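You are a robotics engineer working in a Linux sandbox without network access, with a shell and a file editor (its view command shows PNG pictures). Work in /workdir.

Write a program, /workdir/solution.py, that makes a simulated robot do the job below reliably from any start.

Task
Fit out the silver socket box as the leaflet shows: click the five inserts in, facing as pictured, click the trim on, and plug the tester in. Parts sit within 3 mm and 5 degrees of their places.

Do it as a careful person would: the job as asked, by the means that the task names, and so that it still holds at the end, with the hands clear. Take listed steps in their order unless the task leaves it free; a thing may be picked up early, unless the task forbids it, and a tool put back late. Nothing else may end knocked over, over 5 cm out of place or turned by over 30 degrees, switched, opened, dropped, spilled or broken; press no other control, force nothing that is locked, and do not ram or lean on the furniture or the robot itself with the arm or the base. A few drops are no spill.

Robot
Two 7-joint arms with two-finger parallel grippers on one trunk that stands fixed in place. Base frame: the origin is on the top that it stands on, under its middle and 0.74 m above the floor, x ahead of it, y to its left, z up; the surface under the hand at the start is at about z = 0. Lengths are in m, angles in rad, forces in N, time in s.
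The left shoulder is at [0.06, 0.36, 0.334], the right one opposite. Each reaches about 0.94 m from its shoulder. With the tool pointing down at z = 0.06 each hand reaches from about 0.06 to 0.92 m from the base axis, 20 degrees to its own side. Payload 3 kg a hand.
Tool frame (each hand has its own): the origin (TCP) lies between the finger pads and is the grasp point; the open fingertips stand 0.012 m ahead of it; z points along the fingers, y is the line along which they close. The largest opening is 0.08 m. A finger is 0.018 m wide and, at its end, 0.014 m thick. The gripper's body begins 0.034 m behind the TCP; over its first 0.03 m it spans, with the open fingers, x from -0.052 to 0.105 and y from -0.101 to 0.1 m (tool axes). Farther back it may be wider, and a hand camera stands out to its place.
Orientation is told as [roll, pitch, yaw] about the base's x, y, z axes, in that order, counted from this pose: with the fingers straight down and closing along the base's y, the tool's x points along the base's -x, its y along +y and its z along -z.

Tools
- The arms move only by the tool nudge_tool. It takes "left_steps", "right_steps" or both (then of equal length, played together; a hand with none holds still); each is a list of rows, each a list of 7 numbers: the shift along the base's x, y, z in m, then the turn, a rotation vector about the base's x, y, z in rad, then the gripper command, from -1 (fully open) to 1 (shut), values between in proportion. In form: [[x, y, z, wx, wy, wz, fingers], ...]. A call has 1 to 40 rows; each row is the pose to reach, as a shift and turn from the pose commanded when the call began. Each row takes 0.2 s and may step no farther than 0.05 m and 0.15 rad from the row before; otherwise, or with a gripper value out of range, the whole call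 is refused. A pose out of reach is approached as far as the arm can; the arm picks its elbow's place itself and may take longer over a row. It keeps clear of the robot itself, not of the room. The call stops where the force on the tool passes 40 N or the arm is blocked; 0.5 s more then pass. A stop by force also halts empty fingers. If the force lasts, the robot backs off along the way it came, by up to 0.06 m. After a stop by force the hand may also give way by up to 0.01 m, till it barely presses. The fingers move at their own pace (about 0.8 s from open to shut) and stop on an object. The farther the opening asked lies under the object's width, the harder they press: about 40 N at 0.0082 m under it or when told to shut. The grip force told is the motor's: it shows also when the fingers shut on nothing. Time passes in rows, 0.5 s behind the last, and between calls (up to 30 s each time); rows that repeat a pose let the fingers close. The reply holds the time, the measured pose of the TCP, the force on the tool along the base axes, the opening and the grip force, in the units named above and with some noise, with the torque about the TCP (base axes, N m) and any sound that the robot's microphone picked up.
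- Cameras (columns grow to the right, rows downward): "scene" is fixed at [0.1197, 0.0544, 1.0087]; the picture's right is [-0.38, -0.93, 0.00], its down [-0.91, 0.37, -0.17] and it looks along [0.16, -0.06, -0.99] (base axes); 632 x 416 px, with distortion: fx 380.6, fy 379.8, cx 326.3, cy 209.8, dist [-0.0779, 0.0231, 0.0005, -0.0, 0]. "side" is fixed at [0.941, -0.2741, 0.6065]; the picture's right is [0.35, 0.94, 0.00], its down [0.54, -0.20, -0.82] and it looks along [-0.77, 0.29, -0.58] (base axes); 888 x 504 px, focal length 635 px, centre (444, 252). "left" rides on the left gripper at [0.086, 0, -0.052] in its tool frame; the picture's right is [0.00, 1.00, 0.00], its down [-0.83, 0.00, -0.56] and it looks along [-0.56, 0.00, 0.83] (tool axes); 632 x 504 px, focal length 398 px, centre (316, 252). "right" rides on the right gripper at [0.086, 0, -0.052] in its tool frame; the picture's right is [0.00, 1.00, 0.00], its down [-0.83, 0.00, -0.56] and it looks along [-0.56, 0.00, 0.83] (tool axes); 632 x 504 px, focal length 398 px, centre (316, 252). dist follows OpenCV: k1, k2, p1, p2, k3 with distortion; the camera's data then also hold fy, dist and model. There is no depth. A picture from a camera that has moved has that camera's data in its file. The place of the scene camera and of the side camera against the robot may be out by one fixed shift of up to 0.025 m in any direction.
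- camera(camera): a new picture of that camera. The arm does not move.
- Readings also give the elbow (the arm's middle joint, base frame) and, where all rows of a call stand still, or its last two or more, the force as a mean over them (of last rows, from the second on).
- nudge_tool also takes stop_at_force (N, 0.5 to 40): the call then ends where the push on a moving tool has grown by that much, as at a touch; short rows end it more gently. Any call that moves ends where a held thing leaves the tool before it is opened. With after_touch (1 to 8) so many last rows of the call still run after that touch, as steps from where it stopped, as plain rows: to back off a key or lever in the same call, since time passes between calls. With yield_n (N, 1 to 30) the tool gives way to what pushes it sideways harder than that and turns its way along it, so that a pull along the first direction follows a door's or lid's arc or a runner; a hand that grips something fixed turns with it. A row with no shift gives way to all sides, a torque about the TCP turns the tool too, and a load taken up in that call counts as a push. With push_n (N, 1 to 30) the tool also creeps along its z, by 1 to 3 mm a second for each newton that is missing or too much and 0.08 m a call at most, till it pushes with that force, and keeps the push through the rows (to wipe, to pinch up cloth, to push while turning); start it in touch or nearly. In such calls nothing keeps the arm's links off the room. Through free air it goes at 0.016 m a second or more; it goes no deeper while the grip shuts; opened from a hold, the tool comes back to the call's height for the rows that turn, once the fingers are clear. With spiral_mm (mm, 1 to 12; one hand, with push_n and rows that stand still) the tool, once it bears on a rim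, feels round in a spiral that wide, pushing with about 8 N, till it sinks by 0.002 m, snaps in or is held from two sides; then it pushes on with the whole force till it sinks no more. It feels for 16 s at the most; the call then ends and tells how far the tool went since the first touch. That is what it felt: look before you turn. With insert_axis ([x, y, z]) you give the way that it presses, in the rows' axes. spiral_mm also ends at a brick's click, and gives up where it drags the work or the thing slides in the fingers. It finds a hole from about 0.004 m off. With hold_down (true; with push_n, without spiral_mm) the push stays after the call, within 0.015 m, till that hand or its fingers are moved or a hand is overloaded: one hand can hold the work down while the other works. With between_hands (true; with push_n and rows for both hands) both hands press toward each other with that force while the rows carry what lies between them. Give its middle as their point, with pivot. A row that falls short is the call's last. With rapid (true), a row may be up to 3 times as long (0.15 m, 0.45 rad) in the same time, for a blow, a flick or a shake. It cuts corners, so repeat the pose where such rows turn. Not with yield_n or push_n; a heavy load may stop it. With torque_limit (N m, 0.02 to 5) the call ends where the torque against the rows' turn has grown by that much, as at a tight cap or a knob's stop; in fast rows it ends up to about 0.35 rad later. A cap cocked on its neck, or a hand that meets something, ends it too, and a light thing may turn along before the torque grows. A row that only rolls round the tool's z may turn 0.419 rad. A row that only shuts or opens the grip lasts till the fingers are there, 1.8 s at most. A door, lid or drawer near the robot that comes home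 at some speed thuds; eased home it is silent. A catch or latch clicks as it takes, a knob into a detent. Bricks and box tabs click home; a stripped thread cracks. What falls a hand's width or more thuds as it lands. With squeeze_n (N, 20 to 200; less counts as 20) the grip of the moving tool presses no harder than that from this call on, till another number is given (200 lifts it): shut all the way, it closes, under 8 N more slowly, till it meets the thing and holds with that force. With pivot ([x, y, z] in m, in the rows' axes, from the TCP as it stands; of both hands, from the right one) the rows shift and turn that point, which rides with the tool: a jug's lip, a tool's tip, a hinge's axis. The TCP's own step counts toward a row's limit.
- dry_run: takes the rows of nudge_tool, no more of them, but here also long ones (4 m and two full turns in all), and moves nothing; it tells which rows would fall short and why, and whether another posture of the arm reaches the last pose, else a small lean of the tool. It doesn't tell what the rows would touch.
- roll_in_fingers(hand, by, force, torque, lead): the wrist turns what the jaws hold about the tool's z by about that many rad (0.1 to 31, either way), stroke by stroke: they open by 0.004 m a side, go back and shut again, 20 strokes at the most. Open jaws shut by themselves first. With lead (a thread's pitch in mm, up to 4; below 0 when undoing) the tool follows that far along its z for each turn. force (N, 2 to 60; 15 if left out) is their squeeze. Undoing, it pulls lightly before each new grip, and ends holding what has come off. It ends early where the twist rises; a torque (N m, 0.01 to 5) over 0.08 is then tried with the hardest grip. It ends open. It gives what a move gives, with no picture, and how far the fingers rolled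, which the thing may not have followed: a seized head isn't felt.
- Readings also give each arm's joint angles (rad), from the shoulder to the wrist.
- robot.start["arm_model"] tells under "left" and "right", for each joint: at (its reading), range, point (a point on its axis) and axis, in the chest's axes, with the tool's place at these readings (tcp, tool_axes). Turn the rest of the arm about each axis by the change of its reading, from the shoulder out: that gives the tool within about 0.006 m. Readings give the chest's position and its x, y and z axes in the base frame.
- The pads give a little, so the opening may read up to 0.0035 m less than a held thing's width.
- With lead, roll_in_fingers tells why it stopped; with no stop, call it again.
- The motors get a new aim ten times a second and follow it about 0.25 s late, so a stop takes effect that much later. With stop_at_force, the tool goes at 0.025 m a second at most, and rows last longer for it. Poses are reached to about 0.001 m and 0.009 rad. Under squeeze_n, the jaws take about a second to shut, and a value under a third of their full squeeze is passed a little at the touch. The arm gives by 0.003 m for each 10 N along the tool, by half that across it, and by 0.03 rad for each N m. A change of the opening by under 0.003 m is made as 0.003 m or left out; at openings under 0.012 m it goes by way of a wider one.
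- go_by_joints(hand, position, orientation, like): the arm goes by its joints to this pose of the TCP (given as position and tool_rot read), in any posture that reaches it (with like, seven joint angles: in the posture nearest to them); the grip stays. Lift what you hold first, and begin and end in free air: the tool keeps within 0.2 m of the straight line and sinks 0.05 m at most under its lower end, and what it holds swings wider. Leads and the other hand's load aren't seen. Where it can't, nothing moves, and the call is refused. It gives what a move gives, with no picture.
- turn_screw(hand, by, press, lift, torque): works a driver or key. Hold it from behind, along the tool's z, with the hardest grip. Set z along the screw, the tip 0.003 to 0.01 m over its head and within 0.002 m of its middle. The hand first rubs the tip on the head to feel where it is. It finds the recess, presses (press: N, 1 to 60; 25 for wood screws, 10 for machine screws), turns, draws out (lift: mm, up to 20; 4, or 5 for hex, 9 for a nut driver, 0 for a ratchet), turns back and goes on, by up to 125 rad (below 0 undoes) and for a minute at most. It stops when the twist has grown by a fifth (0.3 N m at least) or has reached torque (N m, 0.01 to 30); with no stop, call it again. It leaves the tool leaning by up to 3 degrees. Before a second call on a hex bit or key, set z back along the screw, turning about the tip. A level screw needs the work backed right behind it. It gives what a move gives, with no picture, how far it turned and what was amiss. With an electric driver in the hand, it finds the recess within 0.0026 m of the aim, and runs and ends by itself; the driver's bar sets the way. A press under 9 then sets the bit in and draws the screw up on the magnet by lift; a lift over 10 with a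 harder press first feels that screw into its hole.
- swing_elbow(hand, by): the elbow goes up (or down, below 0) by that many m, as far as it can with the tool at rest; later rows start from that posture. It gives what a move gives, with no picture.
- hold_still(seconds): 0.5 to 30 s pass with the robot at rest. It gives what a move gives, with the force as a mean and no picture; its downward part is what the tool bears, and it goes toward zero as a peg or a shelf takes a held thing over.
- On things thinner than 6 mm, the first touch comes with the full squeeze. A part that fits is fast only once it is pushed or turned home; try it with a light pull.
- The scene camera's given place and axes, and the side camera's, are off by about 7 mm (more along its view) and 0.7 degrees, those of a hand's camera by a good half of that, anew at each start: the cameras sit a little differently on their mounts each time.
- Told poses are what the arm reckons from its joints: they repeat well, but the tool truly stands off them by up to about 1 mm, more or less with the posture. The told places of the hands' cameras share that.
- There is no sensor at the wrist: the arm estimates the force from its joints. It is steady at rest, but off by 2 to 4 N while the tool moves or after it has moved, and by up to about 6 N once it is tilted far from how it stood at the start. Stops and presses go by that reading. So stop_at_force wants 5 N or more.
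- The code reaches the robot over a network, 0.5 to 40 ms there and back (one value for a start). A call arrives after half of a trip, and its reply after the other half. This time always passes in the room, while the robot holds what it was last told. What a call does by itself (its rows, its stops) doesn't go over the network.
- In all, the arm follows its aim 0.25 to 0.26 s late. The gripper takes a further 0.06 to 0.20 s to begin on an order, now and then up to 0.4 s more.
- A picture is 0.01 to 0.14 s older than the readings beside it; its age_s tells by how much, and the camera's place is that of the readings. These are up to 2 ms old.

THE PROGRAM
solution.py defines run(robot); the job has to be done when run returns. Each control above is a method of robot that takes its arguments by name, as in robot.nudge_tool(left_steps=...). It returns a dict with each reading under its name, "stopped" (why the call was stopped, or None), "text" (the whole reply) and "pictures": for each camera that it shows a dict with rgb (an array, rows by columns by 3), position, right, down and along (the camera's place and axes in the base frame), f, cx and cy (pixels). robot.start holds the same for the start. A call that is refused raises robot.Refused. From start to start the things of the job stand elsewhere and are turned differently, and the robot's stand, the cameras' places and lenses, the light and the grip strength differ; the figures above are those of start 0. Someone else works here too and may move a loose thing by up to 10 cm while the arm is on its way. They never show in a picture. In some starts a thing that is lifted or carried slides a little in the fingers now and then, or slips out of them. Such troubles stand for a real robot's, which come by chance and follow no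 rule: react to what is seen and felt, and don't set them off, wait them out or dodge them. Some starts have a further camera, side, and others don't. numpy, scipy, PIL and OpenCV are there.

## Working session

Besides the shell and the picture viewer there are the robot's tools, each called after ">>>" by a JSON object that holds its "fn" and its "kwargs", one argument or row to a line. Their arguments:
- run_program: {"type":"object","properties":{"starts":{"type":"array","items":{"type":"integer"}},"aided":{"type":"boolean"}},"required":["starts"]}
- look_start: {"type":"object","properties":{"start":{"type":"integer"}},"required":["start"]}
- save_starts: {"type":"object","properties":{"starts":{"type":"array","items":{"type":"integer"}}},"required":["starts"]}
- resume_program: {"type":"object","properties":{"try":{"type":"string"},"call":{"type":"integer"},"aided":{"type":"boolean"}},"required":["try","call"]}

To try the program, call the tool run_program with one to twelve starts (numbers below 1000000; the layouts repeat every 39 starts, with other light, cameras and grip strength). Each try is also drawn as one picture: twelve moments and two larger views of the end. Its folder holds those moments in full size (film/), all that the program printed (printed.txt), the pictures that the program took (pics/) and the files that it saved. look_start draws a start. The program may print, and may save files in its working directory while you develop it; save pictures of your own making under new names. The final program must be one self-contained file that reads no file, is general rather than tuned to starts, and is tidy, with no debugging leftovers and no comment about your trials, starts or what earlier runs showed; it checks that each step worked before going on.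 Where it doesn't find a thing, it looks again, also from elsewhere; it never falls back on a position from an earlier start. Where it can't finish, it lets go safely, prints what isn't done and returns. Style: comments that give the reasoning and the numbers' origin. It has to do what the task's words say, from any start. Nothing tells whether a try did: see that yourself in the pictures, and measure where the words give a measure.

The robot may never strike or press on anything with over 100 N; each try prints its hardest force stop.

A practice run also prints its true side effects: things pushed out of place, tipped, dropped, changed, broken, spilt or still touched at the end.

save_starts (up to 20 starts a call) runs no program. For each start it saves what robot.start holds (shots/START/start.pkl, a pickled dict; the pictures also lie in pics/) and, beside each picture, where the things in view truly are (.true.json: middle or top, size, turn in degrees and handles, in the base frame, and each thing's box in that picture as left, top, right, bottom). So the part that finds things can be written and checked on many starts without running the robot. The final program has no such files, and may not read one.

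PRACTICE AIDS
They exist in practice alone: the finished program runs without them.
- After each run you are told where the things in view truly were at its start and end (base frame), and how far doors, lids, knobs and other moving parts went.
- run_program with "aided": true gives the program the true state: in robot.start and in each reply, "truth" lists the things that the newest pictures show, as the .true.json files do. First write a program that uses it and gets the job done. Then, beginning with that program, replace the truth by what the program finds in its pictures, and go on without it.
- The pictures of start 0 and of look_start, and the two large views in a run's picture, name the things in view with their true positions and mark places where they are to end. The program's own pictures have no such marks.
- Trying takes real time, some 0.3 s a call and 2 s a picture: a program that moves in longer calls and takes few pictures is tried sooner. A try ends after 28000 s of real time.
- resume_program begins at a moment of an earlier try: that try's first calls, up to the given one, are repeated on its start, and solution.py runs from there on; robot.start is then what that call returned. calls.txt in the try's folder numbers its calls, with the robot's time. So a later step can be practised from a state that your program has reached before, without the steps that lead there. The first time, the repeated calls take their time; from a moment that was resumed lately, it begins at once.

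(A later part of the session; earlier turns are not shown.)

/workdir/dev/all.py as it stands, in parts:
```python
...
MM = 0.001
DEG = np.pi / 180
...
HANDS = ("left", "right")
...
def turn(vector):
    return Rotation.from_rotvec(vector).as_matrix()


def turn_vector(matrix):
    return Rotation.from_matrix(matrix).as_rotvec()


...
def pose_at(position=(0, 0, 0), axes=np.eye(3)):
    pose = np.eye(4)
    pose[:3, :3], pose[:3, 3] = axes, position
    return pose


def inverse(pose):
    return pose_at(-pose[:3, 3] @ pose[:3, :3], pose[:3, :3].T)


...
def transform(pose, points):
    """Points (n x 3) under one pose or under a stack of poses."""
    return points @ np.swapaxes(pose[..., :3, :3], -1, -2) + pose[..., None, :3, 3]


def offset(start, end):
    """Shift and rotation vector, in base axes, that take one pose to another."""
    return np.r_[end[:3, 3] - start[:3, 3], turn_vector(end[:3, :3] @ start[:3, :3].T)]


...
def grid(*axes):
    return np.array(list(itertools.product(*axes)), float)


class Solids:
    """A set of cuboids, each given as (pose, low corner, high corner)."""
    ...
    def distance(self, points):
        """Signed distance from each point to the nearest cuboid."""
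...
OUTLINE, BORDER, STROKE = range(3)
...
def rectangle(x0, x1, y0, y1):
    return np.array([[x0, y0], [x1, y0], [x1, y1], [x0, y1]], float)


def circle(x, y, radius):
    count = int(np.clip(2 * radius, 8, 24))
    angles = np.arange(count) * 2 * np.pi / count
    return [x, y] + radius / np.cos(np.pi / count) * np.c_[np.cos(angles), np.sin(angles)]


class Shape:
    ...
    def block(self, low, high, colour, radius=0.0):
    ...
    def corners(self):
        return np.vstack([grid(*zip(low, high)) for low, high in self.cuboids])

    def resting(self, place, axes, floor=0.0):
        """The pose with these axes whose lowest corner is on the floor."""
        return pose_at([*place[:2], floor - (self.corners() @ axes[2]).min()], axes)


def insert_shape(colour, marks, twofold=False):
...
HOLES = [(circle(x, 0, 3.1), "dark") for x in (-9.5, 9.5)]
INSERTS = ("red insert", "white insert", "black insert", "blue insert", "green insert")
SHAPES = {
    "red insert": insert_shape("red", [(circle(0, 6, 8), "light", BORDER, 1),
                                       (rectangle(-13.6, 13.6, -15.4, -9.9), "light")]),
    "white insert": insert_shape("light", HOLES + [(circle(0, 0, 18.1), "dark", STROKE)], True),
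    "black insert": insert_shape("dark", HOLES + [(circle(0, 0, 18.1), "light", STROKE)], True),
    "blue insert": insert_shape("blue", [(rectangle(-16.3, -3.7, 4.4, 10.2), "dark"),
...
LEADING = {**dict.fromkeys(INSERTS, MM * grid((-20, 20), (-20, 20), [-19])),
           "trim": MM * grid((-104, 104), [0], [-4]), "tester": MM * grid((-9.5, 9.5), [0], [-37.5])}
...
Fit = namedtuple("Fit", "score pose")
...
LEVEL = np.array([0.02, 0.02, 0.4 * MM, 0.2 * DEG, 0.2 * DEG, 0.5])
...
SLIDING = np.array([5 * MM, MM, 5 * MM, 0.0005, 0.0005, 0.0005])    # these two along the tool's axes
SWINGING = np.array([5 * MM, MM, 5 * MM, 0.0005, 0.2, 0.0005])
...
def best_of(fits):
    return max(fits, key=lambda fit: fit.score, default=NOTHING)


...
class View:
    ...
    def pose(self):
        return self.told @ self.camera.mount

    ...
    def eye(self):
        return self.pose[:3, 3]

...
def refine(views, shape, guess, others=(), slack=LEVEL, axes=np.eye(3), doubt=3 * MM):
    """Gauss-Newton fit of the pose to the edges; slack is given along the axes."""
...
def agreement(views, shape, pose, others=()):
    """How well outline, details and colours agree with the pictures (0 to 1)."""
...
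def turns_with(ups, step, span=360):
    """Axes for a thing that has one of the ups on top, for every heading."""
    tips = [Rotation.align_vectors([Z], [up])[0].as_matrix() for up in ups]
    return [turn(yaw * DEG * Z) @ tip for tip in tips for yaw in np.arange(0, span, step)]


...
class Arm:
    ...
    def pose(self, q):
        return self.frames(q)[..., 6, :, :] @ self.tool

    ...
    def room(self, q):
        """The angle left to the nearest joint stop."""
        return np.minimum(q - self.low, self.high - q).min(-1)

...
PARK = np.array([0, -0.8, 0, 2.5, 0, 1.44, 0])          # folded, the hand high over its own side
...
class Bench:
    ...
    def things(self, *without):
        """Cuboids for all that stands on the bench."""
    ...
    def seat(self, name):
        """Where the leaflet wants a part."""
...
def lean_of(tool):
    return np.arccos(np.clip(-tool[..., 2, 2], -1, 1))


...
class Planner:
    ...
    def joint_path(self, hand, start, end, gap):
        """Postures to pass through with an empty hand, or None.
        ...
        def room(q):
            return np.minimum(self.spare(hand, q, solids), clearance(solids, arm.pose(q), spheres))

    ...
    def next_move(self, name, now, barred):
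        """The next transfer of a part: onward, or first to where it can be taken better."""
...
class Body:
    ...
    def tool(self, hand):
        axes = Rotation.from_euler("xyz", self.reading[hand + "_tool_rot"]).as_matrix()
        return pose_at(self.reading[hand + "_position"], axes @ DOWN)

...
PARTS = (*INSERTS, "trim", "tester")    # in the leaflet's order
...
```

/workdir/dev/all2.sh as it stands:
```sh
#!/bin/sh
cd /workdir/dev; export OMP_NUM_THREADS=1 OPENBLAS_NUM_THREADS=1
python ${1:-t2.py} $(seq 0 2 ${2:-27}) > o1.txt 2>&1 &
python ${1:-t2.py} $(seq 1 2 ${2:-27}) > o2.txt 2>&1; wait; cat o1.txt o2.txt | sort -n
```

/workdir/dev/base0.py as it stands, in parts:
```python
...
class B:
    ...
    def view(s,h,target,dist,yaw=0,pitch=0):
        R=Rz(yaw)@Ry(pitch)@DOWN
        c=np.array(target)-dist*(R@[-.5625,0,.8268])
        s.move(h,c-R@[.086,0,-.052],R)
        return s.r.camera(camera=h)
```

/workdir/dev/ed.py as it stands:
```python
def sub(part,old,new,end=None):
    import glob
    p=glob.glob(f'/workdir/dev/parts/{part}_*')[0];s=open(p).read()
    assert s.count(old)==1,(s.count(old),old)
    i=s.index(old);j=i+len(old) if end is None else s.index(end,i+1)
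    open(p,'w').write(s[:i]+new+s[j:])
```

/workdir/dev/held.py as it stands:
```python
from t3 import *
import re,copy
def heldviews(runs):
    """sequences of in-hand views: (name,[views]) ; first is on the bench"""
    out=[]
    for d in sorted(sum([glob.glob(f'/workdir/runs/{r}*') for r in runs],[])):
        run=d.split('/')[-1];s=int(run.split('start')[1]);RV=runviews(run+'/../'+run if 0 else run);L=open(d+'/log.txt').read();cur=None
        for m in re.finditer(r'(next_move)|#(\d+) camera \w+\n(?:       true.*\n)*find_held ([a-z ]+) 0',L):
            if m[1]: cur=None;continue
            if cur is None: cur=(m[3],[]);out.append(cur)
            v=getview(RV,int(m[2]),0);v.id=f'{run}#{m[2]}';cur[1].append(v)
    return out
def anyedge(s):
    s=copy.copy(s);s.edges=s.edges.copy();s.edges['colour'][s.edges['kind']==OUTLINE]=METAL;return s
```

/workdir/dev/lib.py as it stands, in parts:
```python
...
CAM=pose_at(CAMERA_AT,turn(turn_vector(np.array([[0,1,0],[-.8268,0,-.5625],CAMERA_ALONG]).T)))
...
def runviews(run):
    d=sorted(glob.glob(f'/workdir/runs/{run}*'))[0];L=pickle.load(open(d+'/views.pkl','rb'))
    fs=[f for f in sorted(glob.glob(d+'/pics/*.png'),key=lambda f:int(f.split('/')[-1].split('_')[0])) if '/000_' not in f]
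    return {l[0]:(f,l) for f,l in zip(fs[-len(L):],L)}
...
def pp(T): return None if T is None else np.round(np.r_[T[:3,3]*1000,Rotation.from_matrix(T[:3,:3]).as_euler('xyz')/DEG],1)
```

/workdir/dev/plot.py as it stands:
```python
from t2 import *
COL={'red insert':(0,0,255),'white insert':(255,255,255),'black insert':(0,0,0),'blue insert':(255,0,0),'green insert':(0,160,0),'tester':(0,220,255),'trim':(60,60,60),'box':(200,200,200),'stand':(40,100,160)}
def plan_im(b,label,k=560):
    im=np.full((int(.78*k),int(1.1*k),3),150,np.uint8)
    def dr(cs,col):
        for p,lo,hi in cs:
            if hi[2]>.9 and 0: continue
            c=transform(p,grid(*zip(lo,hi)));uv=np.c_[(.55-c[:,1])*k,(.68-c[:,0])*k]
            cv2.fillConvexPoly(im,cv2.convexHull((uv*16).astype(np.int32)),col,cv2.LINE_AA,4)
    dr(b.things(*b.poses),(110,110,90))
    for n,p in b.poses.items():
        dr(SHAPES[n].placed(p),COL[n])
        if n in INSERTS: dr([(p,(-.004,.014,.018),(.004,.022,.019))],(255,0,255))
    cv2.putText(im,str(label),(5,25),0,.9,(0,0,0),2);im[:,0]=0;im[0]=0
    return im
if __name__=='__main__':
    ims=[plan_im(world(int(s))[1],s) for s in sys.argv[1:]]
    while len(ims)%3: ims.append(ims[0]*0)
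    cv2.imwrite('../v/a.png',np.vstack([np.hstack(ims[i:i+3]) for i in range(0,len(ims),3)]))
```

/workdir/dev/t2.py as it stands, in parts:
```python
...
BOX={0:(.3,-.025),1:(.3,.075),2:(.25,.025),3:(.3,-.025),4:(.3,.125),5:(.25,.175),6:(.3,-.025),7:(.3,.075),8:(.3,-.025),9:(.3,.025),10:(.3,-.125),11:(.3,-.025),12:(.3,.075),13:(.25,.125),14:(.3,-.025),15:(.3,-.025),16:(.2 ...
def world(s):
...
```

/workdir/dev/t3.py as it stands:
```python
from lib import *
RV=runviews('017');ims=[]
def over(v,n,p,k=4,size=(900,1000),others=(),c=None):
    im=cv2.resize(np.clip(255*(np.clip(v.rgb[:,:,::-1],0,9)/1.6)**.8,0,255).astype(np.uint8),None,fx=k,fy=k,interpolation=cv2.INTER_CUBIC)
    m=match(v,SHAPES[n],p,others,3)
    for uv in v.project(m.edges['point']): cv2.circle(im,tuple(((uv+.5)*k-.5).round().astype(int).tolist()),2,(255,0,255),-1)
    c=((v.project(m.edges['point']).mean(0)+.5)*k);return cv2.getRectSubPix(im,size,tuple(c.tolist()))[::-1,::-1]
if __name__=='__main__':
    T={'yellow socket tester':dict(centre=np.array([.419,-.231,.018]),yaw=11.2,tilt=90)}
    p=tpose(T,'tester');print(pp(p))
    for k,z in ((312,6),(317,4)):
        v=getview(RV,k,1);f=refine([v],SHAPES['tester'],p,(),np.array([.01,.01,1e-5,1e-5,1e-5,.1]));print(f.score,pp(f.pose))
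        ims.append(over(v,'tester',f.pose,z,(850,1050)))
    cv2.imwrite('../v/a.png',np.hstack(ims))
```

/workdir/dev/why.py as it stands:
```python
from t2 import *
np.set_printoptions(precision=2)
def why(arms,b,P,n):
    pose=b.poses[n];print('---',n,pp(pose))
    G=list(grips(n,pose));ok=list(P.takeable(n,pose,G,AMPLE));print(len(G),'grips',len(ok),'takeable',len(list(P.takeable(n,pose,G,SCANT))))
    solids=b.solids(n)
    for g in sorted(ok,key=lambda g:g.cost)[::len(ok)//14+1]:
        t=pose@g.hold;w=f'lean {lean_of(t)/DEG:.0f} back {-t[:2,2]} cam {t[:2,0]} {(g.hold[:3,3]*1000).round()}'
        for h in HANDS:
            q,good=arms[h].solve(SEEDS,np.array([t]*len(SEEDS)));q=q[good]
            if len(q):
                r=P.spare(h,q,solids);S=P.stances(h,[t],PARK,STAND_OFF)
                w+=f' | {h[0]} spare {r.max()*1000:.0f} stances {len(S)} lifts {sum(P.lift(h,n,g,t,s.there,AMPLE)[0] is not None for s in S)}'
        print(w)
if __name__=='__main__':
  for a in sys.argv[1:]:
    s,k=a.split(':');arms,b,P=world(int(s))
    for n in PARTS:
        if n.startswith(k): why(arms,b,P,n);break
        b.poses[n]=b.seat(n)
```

```bash
cd /workdir/dev; tail -12 ../runs/022_start10/log.txt | cut -c1-400
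```

```text
  #4 t7 go_by r [ 370.3 -360.2  438.8] [-0.1 -0.1  0. ] F [0.1 0.3 0.6] gap 80.1   dq 0.00
  #5 t9 go_by l [309.3 360.3 149.8] [-0.29 45.03 -0.17] F [-0.2  0.2 -0.2] gap 80.1   dq 0.00
       true trim rest (0.422, -0.014, 0.006, -104.0, 0)
  #6 t11 go_by l [220.3 167.9 149.7] [  0.    55.   -50.13] F [-1.  -1.  -1.3] gap 80.1   dq 0.01
  #7 t14 go_by l [330.3 320.4 193.5] [ -29.39   18.22 -111.9 ] F [-0.3 -1.3 -2.1] gap 80.1   dq 0.02
  #8 t17 go_by l [332.2 354.5 189.2] [ -26.81    2.01 -131.67] F [-0.8 -1.  -0.3] gap 80.1 stopped (left hand): the arm was blocked (forearm on something outside); the commanded pose is now the measured one  dq 0.83
TROUBLE the left arm was held up
  #9 t20 go_by l [370.7 360.  438.8] [ 0.   -0.11 -0.11] F [-0.2 -1.2  0. ] gap 80.1   dq 0.01
  #10 t22 go_by r [393.5 -38.4 328.9] [28.25 22.92 -4.41] F [-0.6 -0.4 -0.4] gap 80.1   dq 0.02
  #11 t23 go_by r [220.6 168.4 149.5] [ -0.63  55.   -50.71] F [-0.9  0.3  1. ] gap 80.1   dq 0.02
  #12 t25 go_by r [394.6 -40.1 328.4] [28.3  22.69 -4.81] F [-0.2  0.1  0.8] gap 80.1   dq 0.01
  #13 t27 go_by r [ 369.9 -359.8  439.3] [-0.11 -0.11  0.  ] F [-0.2 -0.2  0.6] gap 80.1   dq 0.00
```

```bash
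cd /workdir/dev; python - <<'E'
from ed import sub
sub('d',"(0, 0.065, [shoulder - s * Z for s in (0.07, 0.13, 0.19, 0.25)]),","(0, 0.065, [shoulder - 0.07 * Z]),\n            (0, 0.048, [shoulder - s * Z for s in (0.13, 0.17, 0.21, 0.25)]),")
sub('e','''        x, y = self.poses["box"][:2, 3] if "box" in self.poses else (0.3, 0)
''','''        # Until the box is found, they are taken to leave the folded arms just enough room.
        x, y = self.poses["box"][:2, 3] if "box" in self.poses else (0.25, -0.13)
''')
sub('e',"lean_of(goal.pose @ grip.hold) < 62 * DEG]","lean_of(goal.pose @ grip.hold) < 70 * DEG]")
E
cat > t10.py <<'E'
from t2 import *
from plot import plan_im
def case(seed,mode):
    rng=np.random.default_rng(seed);s=int(rng.integers(28));arms,b,P=world(s)
    n=[*INSERTS,'tester','tester'][rng.integers(7)] if mode!='trim' else 'trim'
    for m in PARTS[:PARTS.index(n)]: b.poses[m]=b.seat(m)
    th=Solids(b.things(n));sh=SHAPES[n]
    while 1:
        p=np.array([rng.uniform(.03,.52),BOX[s][1]+rng.uniform(-.4,.38)])
        up=sh.ups[0] if mode!='tumble' else sh.ups[rng.integers(1,len(sh.ups))]
        T=sh.resting(p,turn(rng.uniform(0,7)*Z)@turns_with([up],400)[0])
        if th.distance(transform(T,np.vstack([sh.corners(),sh.edges['point']]))).min()>0 and np.hypot(*p)>.09 and np.hypot(p[0]-.06,abs(p[1])-.36)>.13: break
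    b.poses[n]=T;return s,n,arms,b,P
if __name__=='__main__':
  import os
  mode=os.environ.get('MODE','')
  for seed in map(int,sys.argv[1:]):
    s,n,arms,b,P=case(seed,mode);now={h:PARK for h in HANDS};t0=time.time();w=f'{seed} L{s} {n} {pp(b.poses[n])} '
    for k in range(5):
        p=P.next_move(n,now,[])
        if not p: w+='NONE';break
        jp=P.joint_path(p.hand,now[p.hand],p.posture,.08)
        m=getattr(p,'name',n)
        w+='%s%s%s%.0f/%.0f%s%s '%('' if m==n else m[:4]+':','' if p.grip.width else 'SHOVE',p.hand[0],lean_of(b.poses[m]@p.grip.hold)/DEG,lean_of(p.goal.pose@p.grip.hold)/DEG,'' if p.grip.opening-p.grip.width>.009 or not p.grip.width else 'tight','NOPATH' if jp is None else '+'*(len(jp)-1))
        b.poses[m]=p.goal.pose
        if p.goal.slack: break
    else: w+='LOOP'
    print(w,'%.0fs'%(time.time()-t0),flush=True)
E
python t2.py 5; timeout 550 ./all2.sh t10.py 299 > o.txt; wc -l o.txt; grep 'NO\|LOOP' o.txt
```

```text
5 red :r15/15  whit:l45/45  blac:r0/0  blue:r0/0+  gree:r15/15+  trim:r0/0  test:r65/65 l25/65  7s
300 o.txt
163 L12 tester [ 43.4 118.   17.8  90.    0.  -39.8] NONE 2s
168 L10 white insert [ 49.  112.4  19.    0.    0.  -36.5] NONE 4s
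210 L7 tester [ 37.6 116.6  17.8  90.    0.  165.1] NONE 1s
```

```bash
cd /workdir/dev; cat > why3.py <<'E'
from why import *
from t10 import case
import os
for seed in sys.argv[1:]:
    s,n,arms,b,P=case(int(seed),os.environ.get('MODE',''));why(arms,b,P,n)
E
python why3.py 163 168 210 | cut -c1-170;  MODE=trim timeout 500 ./all2.sh t10.py 39 > o.txt; cat o.txt
```

```text
--- tester [ 43.4 118.   17.8  90.    0.  -39.8]
546 grips 43 takeable 61
lean 0 back [-0. -0.] cam [0.64 0.77] [0. 3. 2.] | l spare 39 stances 0 lifts 0 | r spare -4 stances 0 lifts 0
lean 0 back [-0. -0.] cam [0.64 0.77] [0. 3. 9.] | l spare 39 stances 0 lifts 0 | r spare -7 stances 0 lifts 0
lean 15 back [0.17 0.2 ] cam [0.62 0.74] [0. 3. 8.] | l spare 17 stances 0 lifts 0 | r spare 10 stances 0 lifts 0
lean 25 back [0.27 0.32] cam [0.58 0.7 ] [0. 3. 8.] | l spare 25 stances 0 lifts 0 | r spare -1 stances 0 lifts 0
lean 25 back [0.27 0.32] cam [0.58 0.7 ] [ 0.  3. -8.] | l spare 21 stances 0 lifts 0 | r spare -6 stances 0 lifts 0
lean 15 back [0.17 0.2 ] cam [0.62 0.74] [ 0. 11. -8.] | l spare 24 stances 0 lifts 0 | r spare -3 stances 0 lifts 0
lean 35 back [0.37 0.44] cam [-0.52 -0.63] [ 0.  2. -9.] | l spare 11 stances 0 lifts 0 | r spare 5 stances 0 lifts 0
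lean 45 back [0.45 0.54] cam [-0.45 -0.54] [0. 2. 7.] | l spare 17 stances 0 lifts 0 | r spare 17 stances 0 lifts 0
lean 35 back [-0.44  0.37] cam [ 0.63 -0.52] [-2. 15.  0.] | l spare 3 stances 0 lifts 0 | r spare 38 stances 2 lifts 2
lean 25 back [-0.32  0.27] cam [ 0.7  -0.58] [-10.  19.   0.] | l spare 10 stances 0 lifts 0 | r spare 21 stances 2 lifts 2
lean 45 back [-0.54  0.45] cam [ 0.54 -0.45] [ 7. 18.  0.] | l spare -6 stances 0 lifts 0 | r spare 48 stances 2 lifts 2
--- white insert [ 49.  112.4  19.    0.    0.  -36.5]
624 grips 52 takeable 60
lean 0 back [-0. -0.] cam [0.59 0.8 ] [ 0.  0. 20.] | l spare 13 stances 0 lifts 0 | r spare -1 stances 0 lifts 0
lean 25 back [0.25 0.34] cam [-0.54 -0.73] [ 0.  1. 20.] | l spare 16 stances 0 lifts 0 | r spare -13 stances 0 lifts 0
lean 25 back [0.25 0.34] cam [0.54 0.73] [ 0.  1. 25.] | l spare 18 stances 0 lifts 0 | r spare -16 stances 0 lifts 0
lean 45 back [0.42 0.57] cam [-0.42 -0.57] [ 0.  2. 19.] | l spare 6 stances 0 lifts 0 | r spare 6 stances 0 lifts 0
lean 35 back [0.34 0.46] cam [-0.49 -0.66] [ 0.  2. 24.] | l spare 3 stances 0 lifts 0 | r spare -11 stances 0 lifts 0
lean 15 back [-0.15 -0.21] cam [0.57 0.78] [ 0. 10. 25.] | l spare 4 stances 0 lifts 0 | r spare 4 stances 0 lifts 0
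lean 25 back [0.25 0.34] cam [0.54 0.73] [ 0. 12. 20.] | l spare 16 stances 0 lifts 0 | r spare -17 stances 0 lifts 0
lean 25 back [0.25 0.34] cam [0.54 0.73] [ 0. 12. 25.] | l spare 12 stances 0 lifts 0 | r spare -19 stances 0 lifts 0
lean 35 back [-0.46  0.34] cam [ 0.66 -0.49] [-13.   0.  19.] | l spare -3 stances 0 lifts 0 | r spare 44 stances 2 lifts 2
lean 35 back [0.34 0.46] cam [0.49 0.66] [ 0. -9. 19.] | l spare 13 stances 0 lifts 0 | r spare -7 stances 0 lifts 0
lean 35 back [0.34 0.46] cam [0.49 0.66] [ 0. 13. 24.] | l spare 3 stances 0 lifts 0 | r spare -11 stances 0 lifts 0
lean 45 back [-0.57  0.42] cam [ 0.57 -0.42] [-13.   0.  19.] | l spare -10 stances 0 lifts 0 | r spare 42 stances 2 lifts 2
lean 45 back [0.42 0.57] cam [-0.42 -0.57] [ 0. 13. 24.] | l spare 1 stances 0 lifts 0 | r spare -3 stances 0 lifts 0
--- tester [ 37.6 116.6  17.8  90.    0.  165.1]
546 grips 37 takeable 45
lean 0 back [-0. -0.] cam [0.26 0.97] [0. 3. 2.] | l spare 39 stances 0 lifts 0 | r spare -7 stances 0 lifts 0
lean 25 back [0.11 0.41] cam [-0.23 -0.88] [0. 3. 3.] | l spare -27 stances 0 lifts 0 | r spare -29 stances 0 lifts 0
lean 0 back [-0. -0.] cam [0.26 0.97] [ 0.  3. -7.] | l spare 38 stances 0 lifts 0 | r spare -7 stances 0 lifts 0
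lean 15 back [0.07 0.25] cam [0.25 0.93] [ 0.  3. 10.] | l spare 7 stances 0 lifts 0 | r spare -14 stances 0 lifts 0
lean 15 back [-0.07 -0.25] cam [0.25 0.93] [ 0.  3. -8.] | l spare -18 stances 0 lifts 0 | r spare -18 stances 0 lifts 0
lean 15 back [-0.07 -0.25] cam [0.25 0.93] [ 0. 11.  1.] | l spare -9 stances 0 lifts 0 | r spare -10 stances 0 lifts 0
lean 45 back [0.18 0.68] cam [-0.18 -0.68] [0. 2. 4.] | l spare -52 stances 0 lifts 0 | r spare -53 stances 0 lifts 0
lean 25 back [0.11 0.41] cam [0.23 0.88] [ 0.  3. -6.] | l spare -18 stances 0 lifts 0 | r spare -23 stances 0 lifts 0
lean 15 back [0.07 0.25] cam [0.25 0.93] [ 0. 11. -6.] | l spare -0 stances 0 lifts 0 | r spare -5 stances 0 lifts 0
lean 25 back [0.11 0.41] cam [-0.23 -0.88] [ 0. 11. 10.] | l spare -38 stances 0 lifts 0 | r spare -39 stances 0 lifts 0
lean 35 back [0.15 0.55] cam [-0.21 -0.79] [ 0. 10.  4.] | r spare -36 stances 0 lifts 0
lean 35 back [0.15 0.55] cam [-0.21 -0.79] [ 0. 10. -5.] | r spare -31 stances 0 lifts 0
lean 45 back [0.18 0.68] cam [-0.18 -0.68] [ 0. 10. -5.] | r spare -46 stances 0 lifts 0
0 L23 trim [ 428.5  336.9    4.     0.     0.  -116.7] l0/0  0s
1 L13 trim [ 495.7 -162.6    4.     0.     0.    20.5] r0/0  0s
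2 L23 trim [176.3 260.1   4.    0.    0.   36.9] NONE 0s
3 L22 trim [ 460.5 -195.2    4.     0.     0.   -19.2] r0/0  0s
4 L20 trim [280.6 336.5   4.    0.    0.   32.4] r0/0++  0s
5 L18 trim [507.4 375.2   4.    0.    0.  -21.4] l0/0  1s
6 L12 trim [  53.6 -163.2    4.     0.     0.   -19.1] NONE 0s
7 L26 trim [469.6 280.    4.    0.    0.   90.3] l0/0  0s
8 L20 trim [ 155.4   35.9    4.     0.     0.  -117.6] r0/0  0s
9 L11 trim [380.9 289.    4.    0.    0.  -14.9] r0/0+  0s
10 L21 trim [399.1 270.1   4.    0.    0.   14.4] r0/0  0s
11 L3 trim [210.8 -26.1   4.    0.    0.  -94.2] l0/0 l0/0+  1s
12 L17 trim [259.4 298.5   4.    0.    0.  103.8] r0/0+  0s
13 L25 trim [449.1 407.6   4.    0.    0.  104.9] l0/0  1s
14 L4 trim [ 395.7 -225.4    4.     0.     0.  -100.6] r0/0  0s
15 L26 trim [ 412.9  333.2    4.     0.     0.  -137.4] r0/0+  0s
16 L15 trim [ 241.1 -351.6    4.     0.     0.   139.6] r0/0 l0/0+  1s
17 L20 trim [ 475.3 -411.6    4.     0.     0.   124.6] r0/0  0s
18 L25 trim [465.4 514.7   4.    0.    0.   10.2] l0/0  1s
19 L16 trim [ 479.8 -337.6    4.     0.     0.    36. ] r0/0  0s
20 L24 trim [ 428.5 -421.1    4.     0.     0.   132.4] r0/0  0s
21 L8 trim [339.1 340.    4.    0.    0.  169.8] r0/0+  1s
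22 L21 trim [ 440.1 -334.9    4.     0.     0.  -137.3] r0/0  0s
23 L1 trim [ 344.3 -224.7    4.     0.     0.    45.6] NONE 1s
24 L10 trim [ 72.4  54.1   4.    0.    0.  -31. ] NONE 0s
25 L14 trim [ 415.6 -330.4    4.     0.     0.    90.6] l0/0++  1s
26 L24 trim [112.9   7.4   4.    0.    0.   70.5] r0/0  0s
27 L0 trim [ 324.6 -338.2    4.     0.     0.    -3. ] l0/0+  1s
28 L18 trim [ 117.    80.4    4.     0.     0.  -110.5] r0/0  0s
29 L26 trim [496.6 411.2   4.    0.    0.  129.1] l0/0  0s
30 L2 trim [413.5 301.7   4.    0.    0.  130.9] r0/0  0s
31 L15 trim [  63.2   99.7    4.     0.     0.  -170.5] r0/0+  0s
32 L24 trim [366.4 333.3   4.    0.    0.   27.8] r0/0+  1s
33 L24 trim [ 423.8 -408.9    4.     0.     0.  -149. ] r0/0  0s
34 L1 trim [267.2 290.1   4.    0.    0.   -6.8] r0/0+  0s
35 L2 trim [475.1 257.2   4.    0.    0.    2.7] l0/0  0s
36 L10 trim [225.1 172.2   4.    0.    0.  161.8] r0/0  0s
37 L4 trim [ 354.2 -221.2    4.     0.     0.   -78.1] l0/0  0s
38 L6 trim [ 152.4  136.9    4.     0.     0.  -105.5] r0/0  0s
39 L27 trim [306.8 236.3   4.    0.    0.  -41.6] r0/0  0s
```

```bash
cd /workdir/dev; MODE=tumble timeout 570 ./all2.sh t10.py 79 > o.txt; cat o1.txt o2.txt | wc -l; cat o1.txt o2.txt | grep 'NO\|LOOP\|[0-9][0-9]s'
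```

```text
82
44 L18 red insert [156.5  -8.5  22.5  65.1 -90.    0. ] l0/0 r65/25  12s
48 L3 black insert [ 452.9   35.1   22.5  -90.     0.  -148.2] NONE 26s
72 L26 tester [  33.3 -144.5   19.8  -73.   -90.     0. ] NONE 6s
53 L21 red insert [ 382.3 -116.7   22.5   90.    -0.    42. ] NONE 20s
79 L2 tester [ 91.6  -2.4  19.8 150.4 -90.    0. ] NONE 1s
```

```bash
cd /workdir/dev; python - <<'E'
from ed import sub
sub('b','''    shape.block((-22.5, -22.5, 11), (22.5, 22.5, 19), colour, radius=0.8)
    shape.block((-20.25, -20.25, -19), (20.25, 20.25, 11), "dark", radius=0.8)''','''    shape.block((-22.5, -22.5, 10.9), (22.5, 22.5, 19), colour, radius=0.8)
    shape.block((-20.35, -20.35, -19), (20.35, 20.35, 10.9), "dark", radius=0.8)''')
sub('b','kind=BORDER, proud=0.0):','kind=BORDER, proud=0.25):')
sub('b','-20.75, 20.75), 0, "dark")','-20.75, 20.75), 0, "dark", proud=0)')
sub('b','12.5, "dark")','12.5, "dark", proud=0)')
sub('b','HOLES = [(circle(x, 0, 3.1), "dark") for x in (-9.5, 9.5)]\n','''def socket_marks(hole, ring):
    return [(circle(-9.5, 0, hole), "dark"), (circle(9.5, 0, hole), "dark"),
            (circle(0, 0, 18.15), ring, STROKE)]


''')
sub('b','''    "white insert": insert_shape("light", HOLES''','''    "white insert": insert_shape("light", socket_marks(3.2, "dark"), twofold=True),
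    "black insert": insert_shape("dark", socket_marks(2.15, "light"), twofold=True),
    "blue insert": insert_shape("blue", [(rectangle(-16.7, -3.35, 3.8, 10.25), "light", STROKE),
                                         (rectangle(3.35, 16.7, 3.8, 10.25), "light", STROKE),
                                         (rectangle(-4.4, 4.4, -10.85, -7.35), "light", STROKE)]),
''','    "green insert": insert_shape')
E
cat > t11.py <<'E'
from held import *
np.set_printoptions(precision=1)
SEQ=heldviews(['019'])
ims=[]
for n,vs in SEQ:
    if n in('black insert','blue insert','white insert') and len(vs)>3:
        v=vs[3];ims.append((n,v))
sel=[x for x in ims if x[0]=='black insert'][:4]+[x for x in ims if x[0]=='blue insert'][:1]+[x for x in ims if x[0]=='white insert'][:1]
o=[np.clip(255*(np.clip(v.rgb[::-1,::-1,::-1],0,9)/1.6)**.7,0,255).astype(np.uint8) for n,v in sel];print([v.id for n,v in sel])
cv2.imwrite('../v/a.png',np.vstack([np.hstack(o[:3]),np.hstack(o[3:])]))
E
python t11.py; cat t1.py
```

```text
['019_start11#116', '019_start14#131', '019_start3#250', '019_start4#110', '019_start11#151', '019_start0#72']
from lib import *
import time
for d in sorted(glob.glob('../runs/005_start*')):
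    s=int(d.split('start')[1]);T=truth(s);cams={h:Camera() for h in HANDS}
    V=[mkview(f,cams['left' if 'left' in f else 'right']) for f in sorted(glob.glob(d+'/pics/*.png')) if '/000' not in f]
    t0=time.time()
    lf=find_leaflet([V[1],V[4]]);t=T['socket box leaflet'];R=turn(t['yaw']*DEG*Z);t1=time.time()
    box=find_long([V[1],V[4]],SHAPES['box'],[turn(a*DEG*Z)@FACING for a in range(-20,21,2)]);t2=time.time()
    c=[calibrate(V[k:k+3],box.pose) for k in (0,3)]
    oth=SHAPES['box'].placed(c[0].pose);t3=time.time()
    trim=find_long([V[1],V[4]],SHAPES['trim'],turns_with([Z],2,180),oth,.012)
    print(s,'leaf %.2f'%lf.score,err('box',lf.pose,pose_at(np.r_[t['centre'][:2],0]-R[:,1]*.0965,R))[[0,1,5]],'box %.2f %.2f %.2f'%(box.score,c[0].score,c[1].score),c[0].pose[:2,3],c[1].pose[:2,3],'trim %.2f'%trim.score,err('trim',trim.pose,tpose(T,'trim'))[[0,1,5]],np.round([t1-t0,t2-t1,t3-t2,time.time()-t3],1))
    oth+=[(lf.pose@pose_at(axes=LEAN),(-.21,0,-.005),(.21,.3,0))]+SHAPES['trim'].placed(trim.pose)
    for n in [*INSERTS,'tester','stand']:
        o=[];t0=time.time()
        for v in V:
            for w,pl in spots(v,SHAPES[n].colour,oth,.35):
                f=find_resting(v,SHAPES[n],pl,oth,SHAPES[n].ups[:1]);tp=tpose(T,n)
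                if tp is None: o.append('%.2f?'%f.score);continue
                e=err(n,f.pose,tp);D=np.linalg.norm(e[:3]);A=np.linalg.norm(e[3:])
                if D>30: o+=['X%.2f'%f.score]*int(f.score>.25)
                else: o.append('%.2f'%f.score+('' if D<2.5 and A<3 else '(%.0f,%.0f)'%(D,A)))
        print('   ',n[:5],*o,'t%.1f'%(time.time()-t0),end='')
    print()
```

View /workdir/v/a.png

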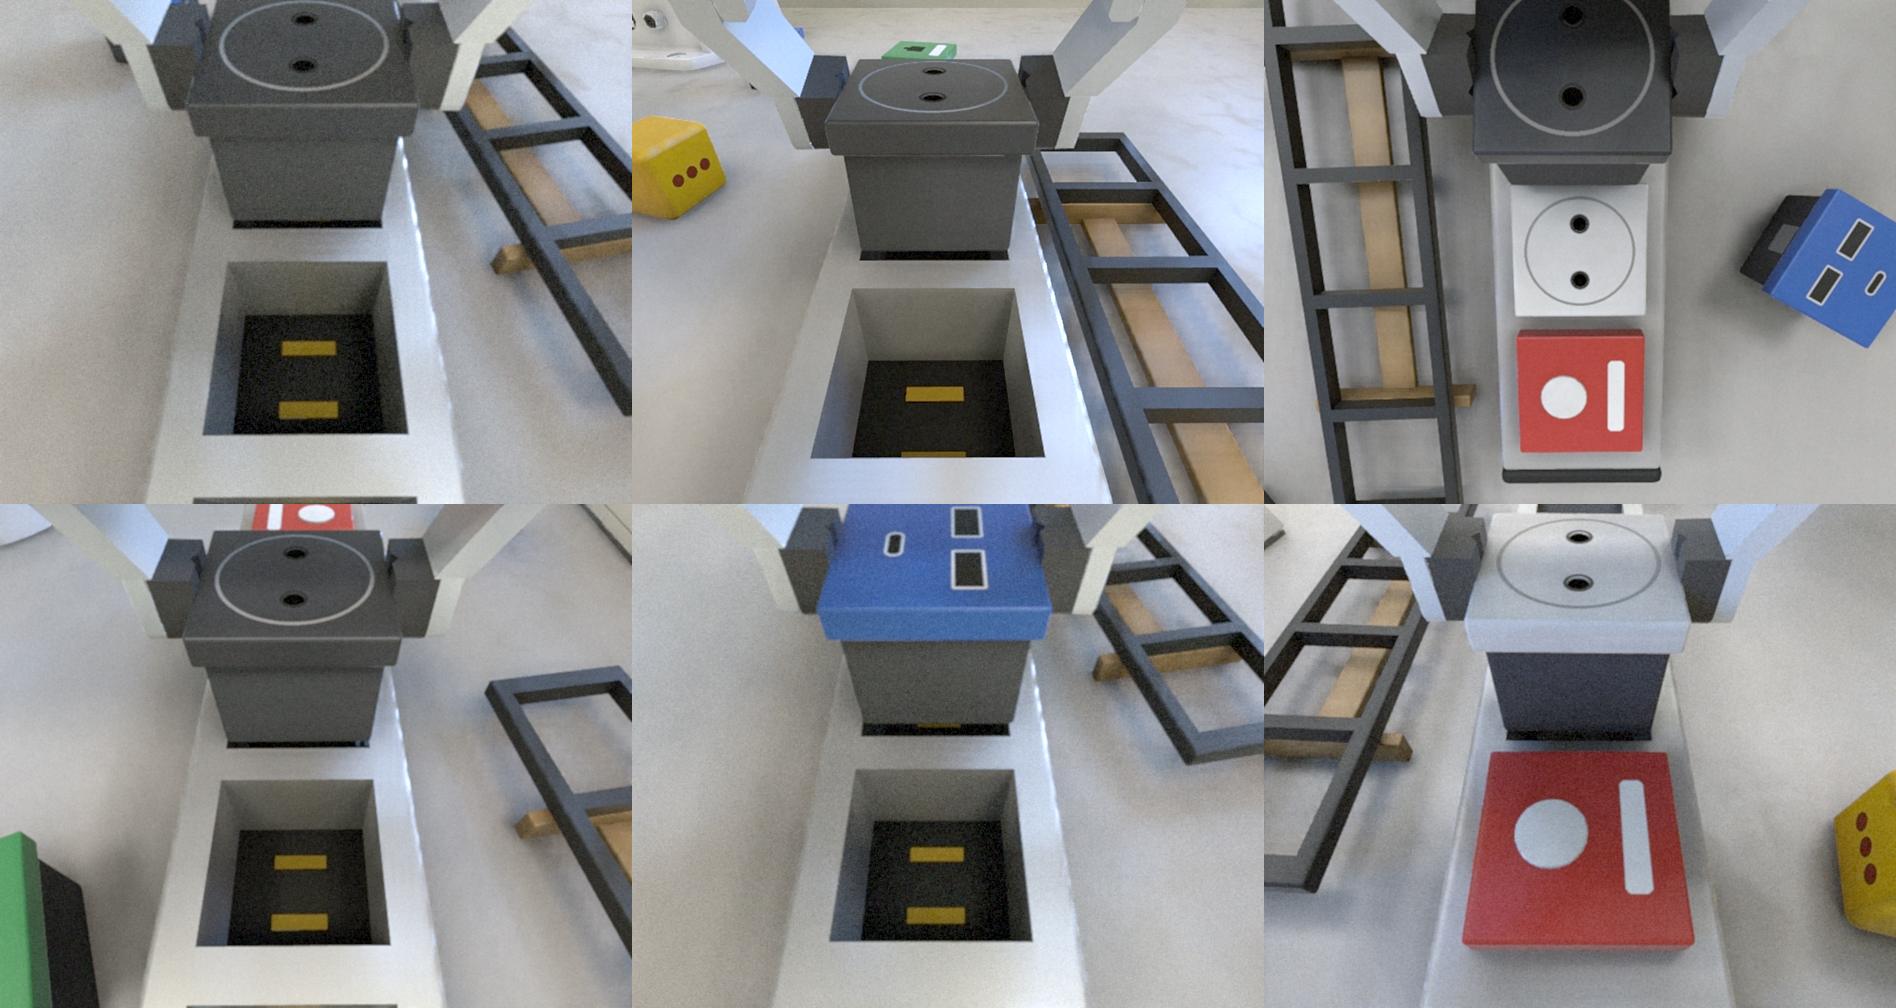

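```bash
cd /workdir/dev; python - <<'E'
from ed import sub
sub('c','''def refine(views, shape, guess, others=(), slack=LEVEL, axes=np.eye(3), doubt=3 * MM):''','''def refine(views, shape, guess, others=(), slack=LEVEL, axes=np.eye(3), doubt=3 * MM):''')
sub('c','''def agreement(views, shape, pose, others=()):''','''def agreement(views, shape, pose, others=(), error=0.6 * MM):''')
sub('c','''        # Shapes and poses are good to about 0.6 mm, edges to about a pixel.
        tolerance = np.hypot(0.9, 0.6 * MM * view.f''','''        # Shape and pose are allowed the error, and the picture's edges about a pixel.
        tolerance = np.hypot(0.9, error * view.f''')
E
cat > t12.py <<'E'
from held import *
import lib,time
np.set_printoptions(precision=1)
SEQ=[(n,vs) for n,vs in heldviews(['017','019']) if len(vs)>2]
def fh(view,shape,tool,hold,any_,err,pen,sl):
    if any_: shape=anyedge(shape)
    S=SLIDING.copy();W=SWINGING.copy();S[[3,5]]=W[[3,5]]=sl
    def rate(p): return Fit(agreement([view],shape,p,(),err),p)
    def fit_from(pose,slack,doubt=3*MM): return rate(refine([view],shape,pose,(),slack,tool[:3,:3],doubt).pose)
    def best(swings,slack,wide):
        slides=5*MM*np.arange(-1,2)
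        trials=grid(slides,slides+3*MM,swings) if wide else []
        fit=best_of([fit_from(kept.pose,slack,.7*MM)]+[fit_from(tool@pose_at((x,0,z),turn(s*Y))@inverse(hold),slack) for x,z,s in [(0,0,0),*trials]])
        return best_of([fit,fit_from(fit.pose,slack,MM)])
    kept=rate(tool@inverse(hold))
    a=best([0],S,kept.score<.6);fits=[kept,a,best((-.3,-.1,.1,.3),W,kept.score<.6)]
    return fits[np.argmax([f.score for f in fits]-np.array(pen))]
V={'old':(0,.6*MM,(0,.02,.07),.0005),'tight':(0,.25*MM,(0,.02,.07),.0005),'any':(1,.25*MM,(0,.02,.07),.0005),'any2':(1,.25*MM,(0,.02,.07),.003)}
for key in sys.argv[1:]:
    out={};rng=np.random.default_rng(0);t0=time.time()
    for n,vs in SEQ:
        sh=SHAPES[n];v=vs[0];p=v.bench.poses[n];h=inverse(p)@v.tool
        # pads square the part up
        yax=np.round(h[:3,1]);h=pose_at(h[:3,3]*(1-abs(yax)),turn(np.cross(h[:3,1],yax))@h[:3,:3])
        f=fh(v,sh,v.tool,h,*V[key]);h0=inverse(f.pose)@v.tool
        def e(f,v): d=transform(inverse(v.tool)@f.pose,LEADING[n])-transform(inverse(h0),LEADING[n]);return np.abs((d@h0[:3,:3].T)[:,:2]).max()*1000
        o=out.setdefault(n,[[],[],[],[]]);o[2].append(np.linalg.norm(offset(h,h0)[3:])/DEG)
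        for v in vs[1:4]:
            f=fh(v,sh,v.tool,h0,*V[key]);o[0].append(e(f,v));o[3].append(f.score)
        v=vs[2];bad=h0@pose_at((rng.uniform(-.006,.006),0,rng.uniform(0,.006)),turn(rng.uniform(-.2,.2)*rng.integers(2)*Y))
        o[1].append(e(fh(v,sh,v.tool,bad,*V[key]),v))
    print(key,'%.0fs'%(time.time()-t0))
    for n,o in out.items(): print('  ',n[:5],'same med %.1f max %.1f'%(np.median(o[0]),max(o[0])),'score %.2f'%min(o[3]),'first swing %.1f'%max(o[2]),'slid',np.array(o[1]))
E
export OMP_NUM_THREADS=1 OPENBLAS_NUM_THREADS=1; python t12.py old any > o1.txt 2>&1 & python t12.py tight any2 > o2.txt 2>&1; wait; cat o1.txt o2.txt
```

```text
old 51s
   red i same med 0.3 max 0.6 score 0.76 first swing 0.0 slid [0.5 0.3 0.4 0.2 0.4 0.2 0.6]
   white same med 0.1 max 0.4 score 0.49 first swing 0.0 slid [0.2 0.7 0.2 0.7 0.3 0.3 0.1]
   black same med 0.3 max 0.6 score 0.70 first swing 0.0 slid [0.5 0.2 0.5 0.4 0.2 0.2]
   blue  same med 0.4 max 0.6 score 0.80 first swing 0.0 slid [0.1 0.4 0.2 0.4 0.7]
   green same med 0.3 max 1.0 score 0.73 first swing 0.0 slid [0.5 0.4 0.9 0.1]
   trim same med 0.6 max 1.1 score 0.71 first swing 2.2 slid [0.1 1.1 0.4]
   teste same med 0.4 max 3.1 score 0.77 first swing 2.9 slid [0.8 0.6 0.3 2.  0.6 0.6 0.1 4.7]
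any 72s
   red i same med 0.3 max 0.7 score 0.72 first swing 0.0 slid [0.7 0.3 0.3 0.2 0.4 0.2 0.6]
   white same med 0.2 max 0.4 score 0.58 first swing 0.0 slid [0.3 0.3 0.2 0.4 0.3 0.3 0. ]
   black same med 0.2 max 0.7 score 0.77 first swing 0.0 slid [0.7 0.2 0.4 0.3 0.2 0.2]
   blue  same med 0.3 max 0.5 score 0.84 first swing 0.0 slid [0.4 0.3 0.2 0.4 0.6]
   green same med 0.3 max 0.5 score 0.79 first swing 0.9 slid [0.5 0.5 0.3 0.2]
   trim same med 0.4 max 1.0 score 0.64 first swing 2.2 slid [0.1 0.9 0.4]
   teste same med 0.4 max 1.1 score 0.71 first swing 5.5 slid [0.8 1.2 0.3 0.5 0.6 0.5 0.2 0.8]bash:  4796 Killed                     python t12.py tight any2 > o2.txt 2>&1
```

```bash
cd /workdir/dev; python - <<'E'
from lib import *
np.set_printoptions(precision=2)
RV=runviews('019_start7');o=[]
for k in list(RV)[10:34]:
    f,l=RV[k];p=json.load(open(f[:-4]+'.json'))
    told=pose_at(p['position'],turn(turn_vector(np.array([p['right'],p['down'],p['along']]).T)))
    print(k,l[1][0],offset(CAM,inverse(l[2])@told)*1000,p.get('age_s'))
print(p)
E
```

```text
31 r [-0.41 -0.89  0.48 -0.27  2.03 -1.75] 0.04
36 r [-0.02 -0.67  0.31  0.96  1.45 -1.45] 0.045
38 r [-0.12 -0.83  0.91 -0.87  1.2  -2.63] 0.033
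40 r [-0.19 -1.55  0.52 -0.8   1.13 -3.28] 0.047
42 r [-0.32 -0.87  0.28  0.1   1.2  -2.88] 0.053
54 r [-0.   -0.96  0.53 -1.1   0.56 -1.43] 0.041
64 r [-0.19 -1.01  0.74 -1.9   0.77 -1.64] 0.042
66 r [-0.28 -0.98  0.65 -1.71  0.26 -1.83] 0.054
71 r [-0.12 -1.06  0.36 -1.58 -0.11 -2.07] 0.035
73 r [-0.44 -0.99  0.37 -0.26  0.06 -1.6 ] 0.043
75 r [-0.05 -1.08  0.67 -1.22  0.08 -2.54] 0.055
77 r [-0.16 -0.69  0.37 -1.13  0.67 -1.02] 0.025
87 r [-0.2  -0.93  0.6  -1.25  0.44 -2.51] 0.037
97 r [-0.09 -1.11  0.13 -0.75  0.88 -2.25] 0.047
102 l [ 0.35  0.9   0.57 -1.28 -0.65 -1.39] 0.03
107 l [ 0.36  0.92  0.47 -0.22 -1.11 -1.52] 0.024
109 l [ 0.25  0.78  0.27 -0.89 -1.35 -1.73] 0.045
111 l [-0.03  1.08  0.45 -0.56  0.01 -1.67] 0.045
113 l [ 0.34  1.21  0.44 -0.39 -2.19 -1.03] 0.051
124 l [ 0.29  0.91  0.45 -1.37  0.34 -2.  ] 0.032
134 l [ 0.29  1.02  0.81 -0.09 -0.24 -1.75] 0.033
143 r [-0.52 -0.78  0.4  -0.45 -0.23 -1.36] 0.045
148 r [-0.51 -0.88  0.49 -1.19 -1.6  -2.05] 0.048
150 r [-0.56 -1.17  0.39 -0.36 -1.52 -1.98] 0.051
{'position': [0.3331, 0.2587, 0.1564], 'right': [-0.1323, -0.9913, 0.0054], 'down': [-0.8222, 0.1127, 0.5579], 'along': [-0.5537, 0.0694, -0.8298], 'f': 397.6, 'cx': 316.0, 'cy': 252.0, 'age_s': 0.051}
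```

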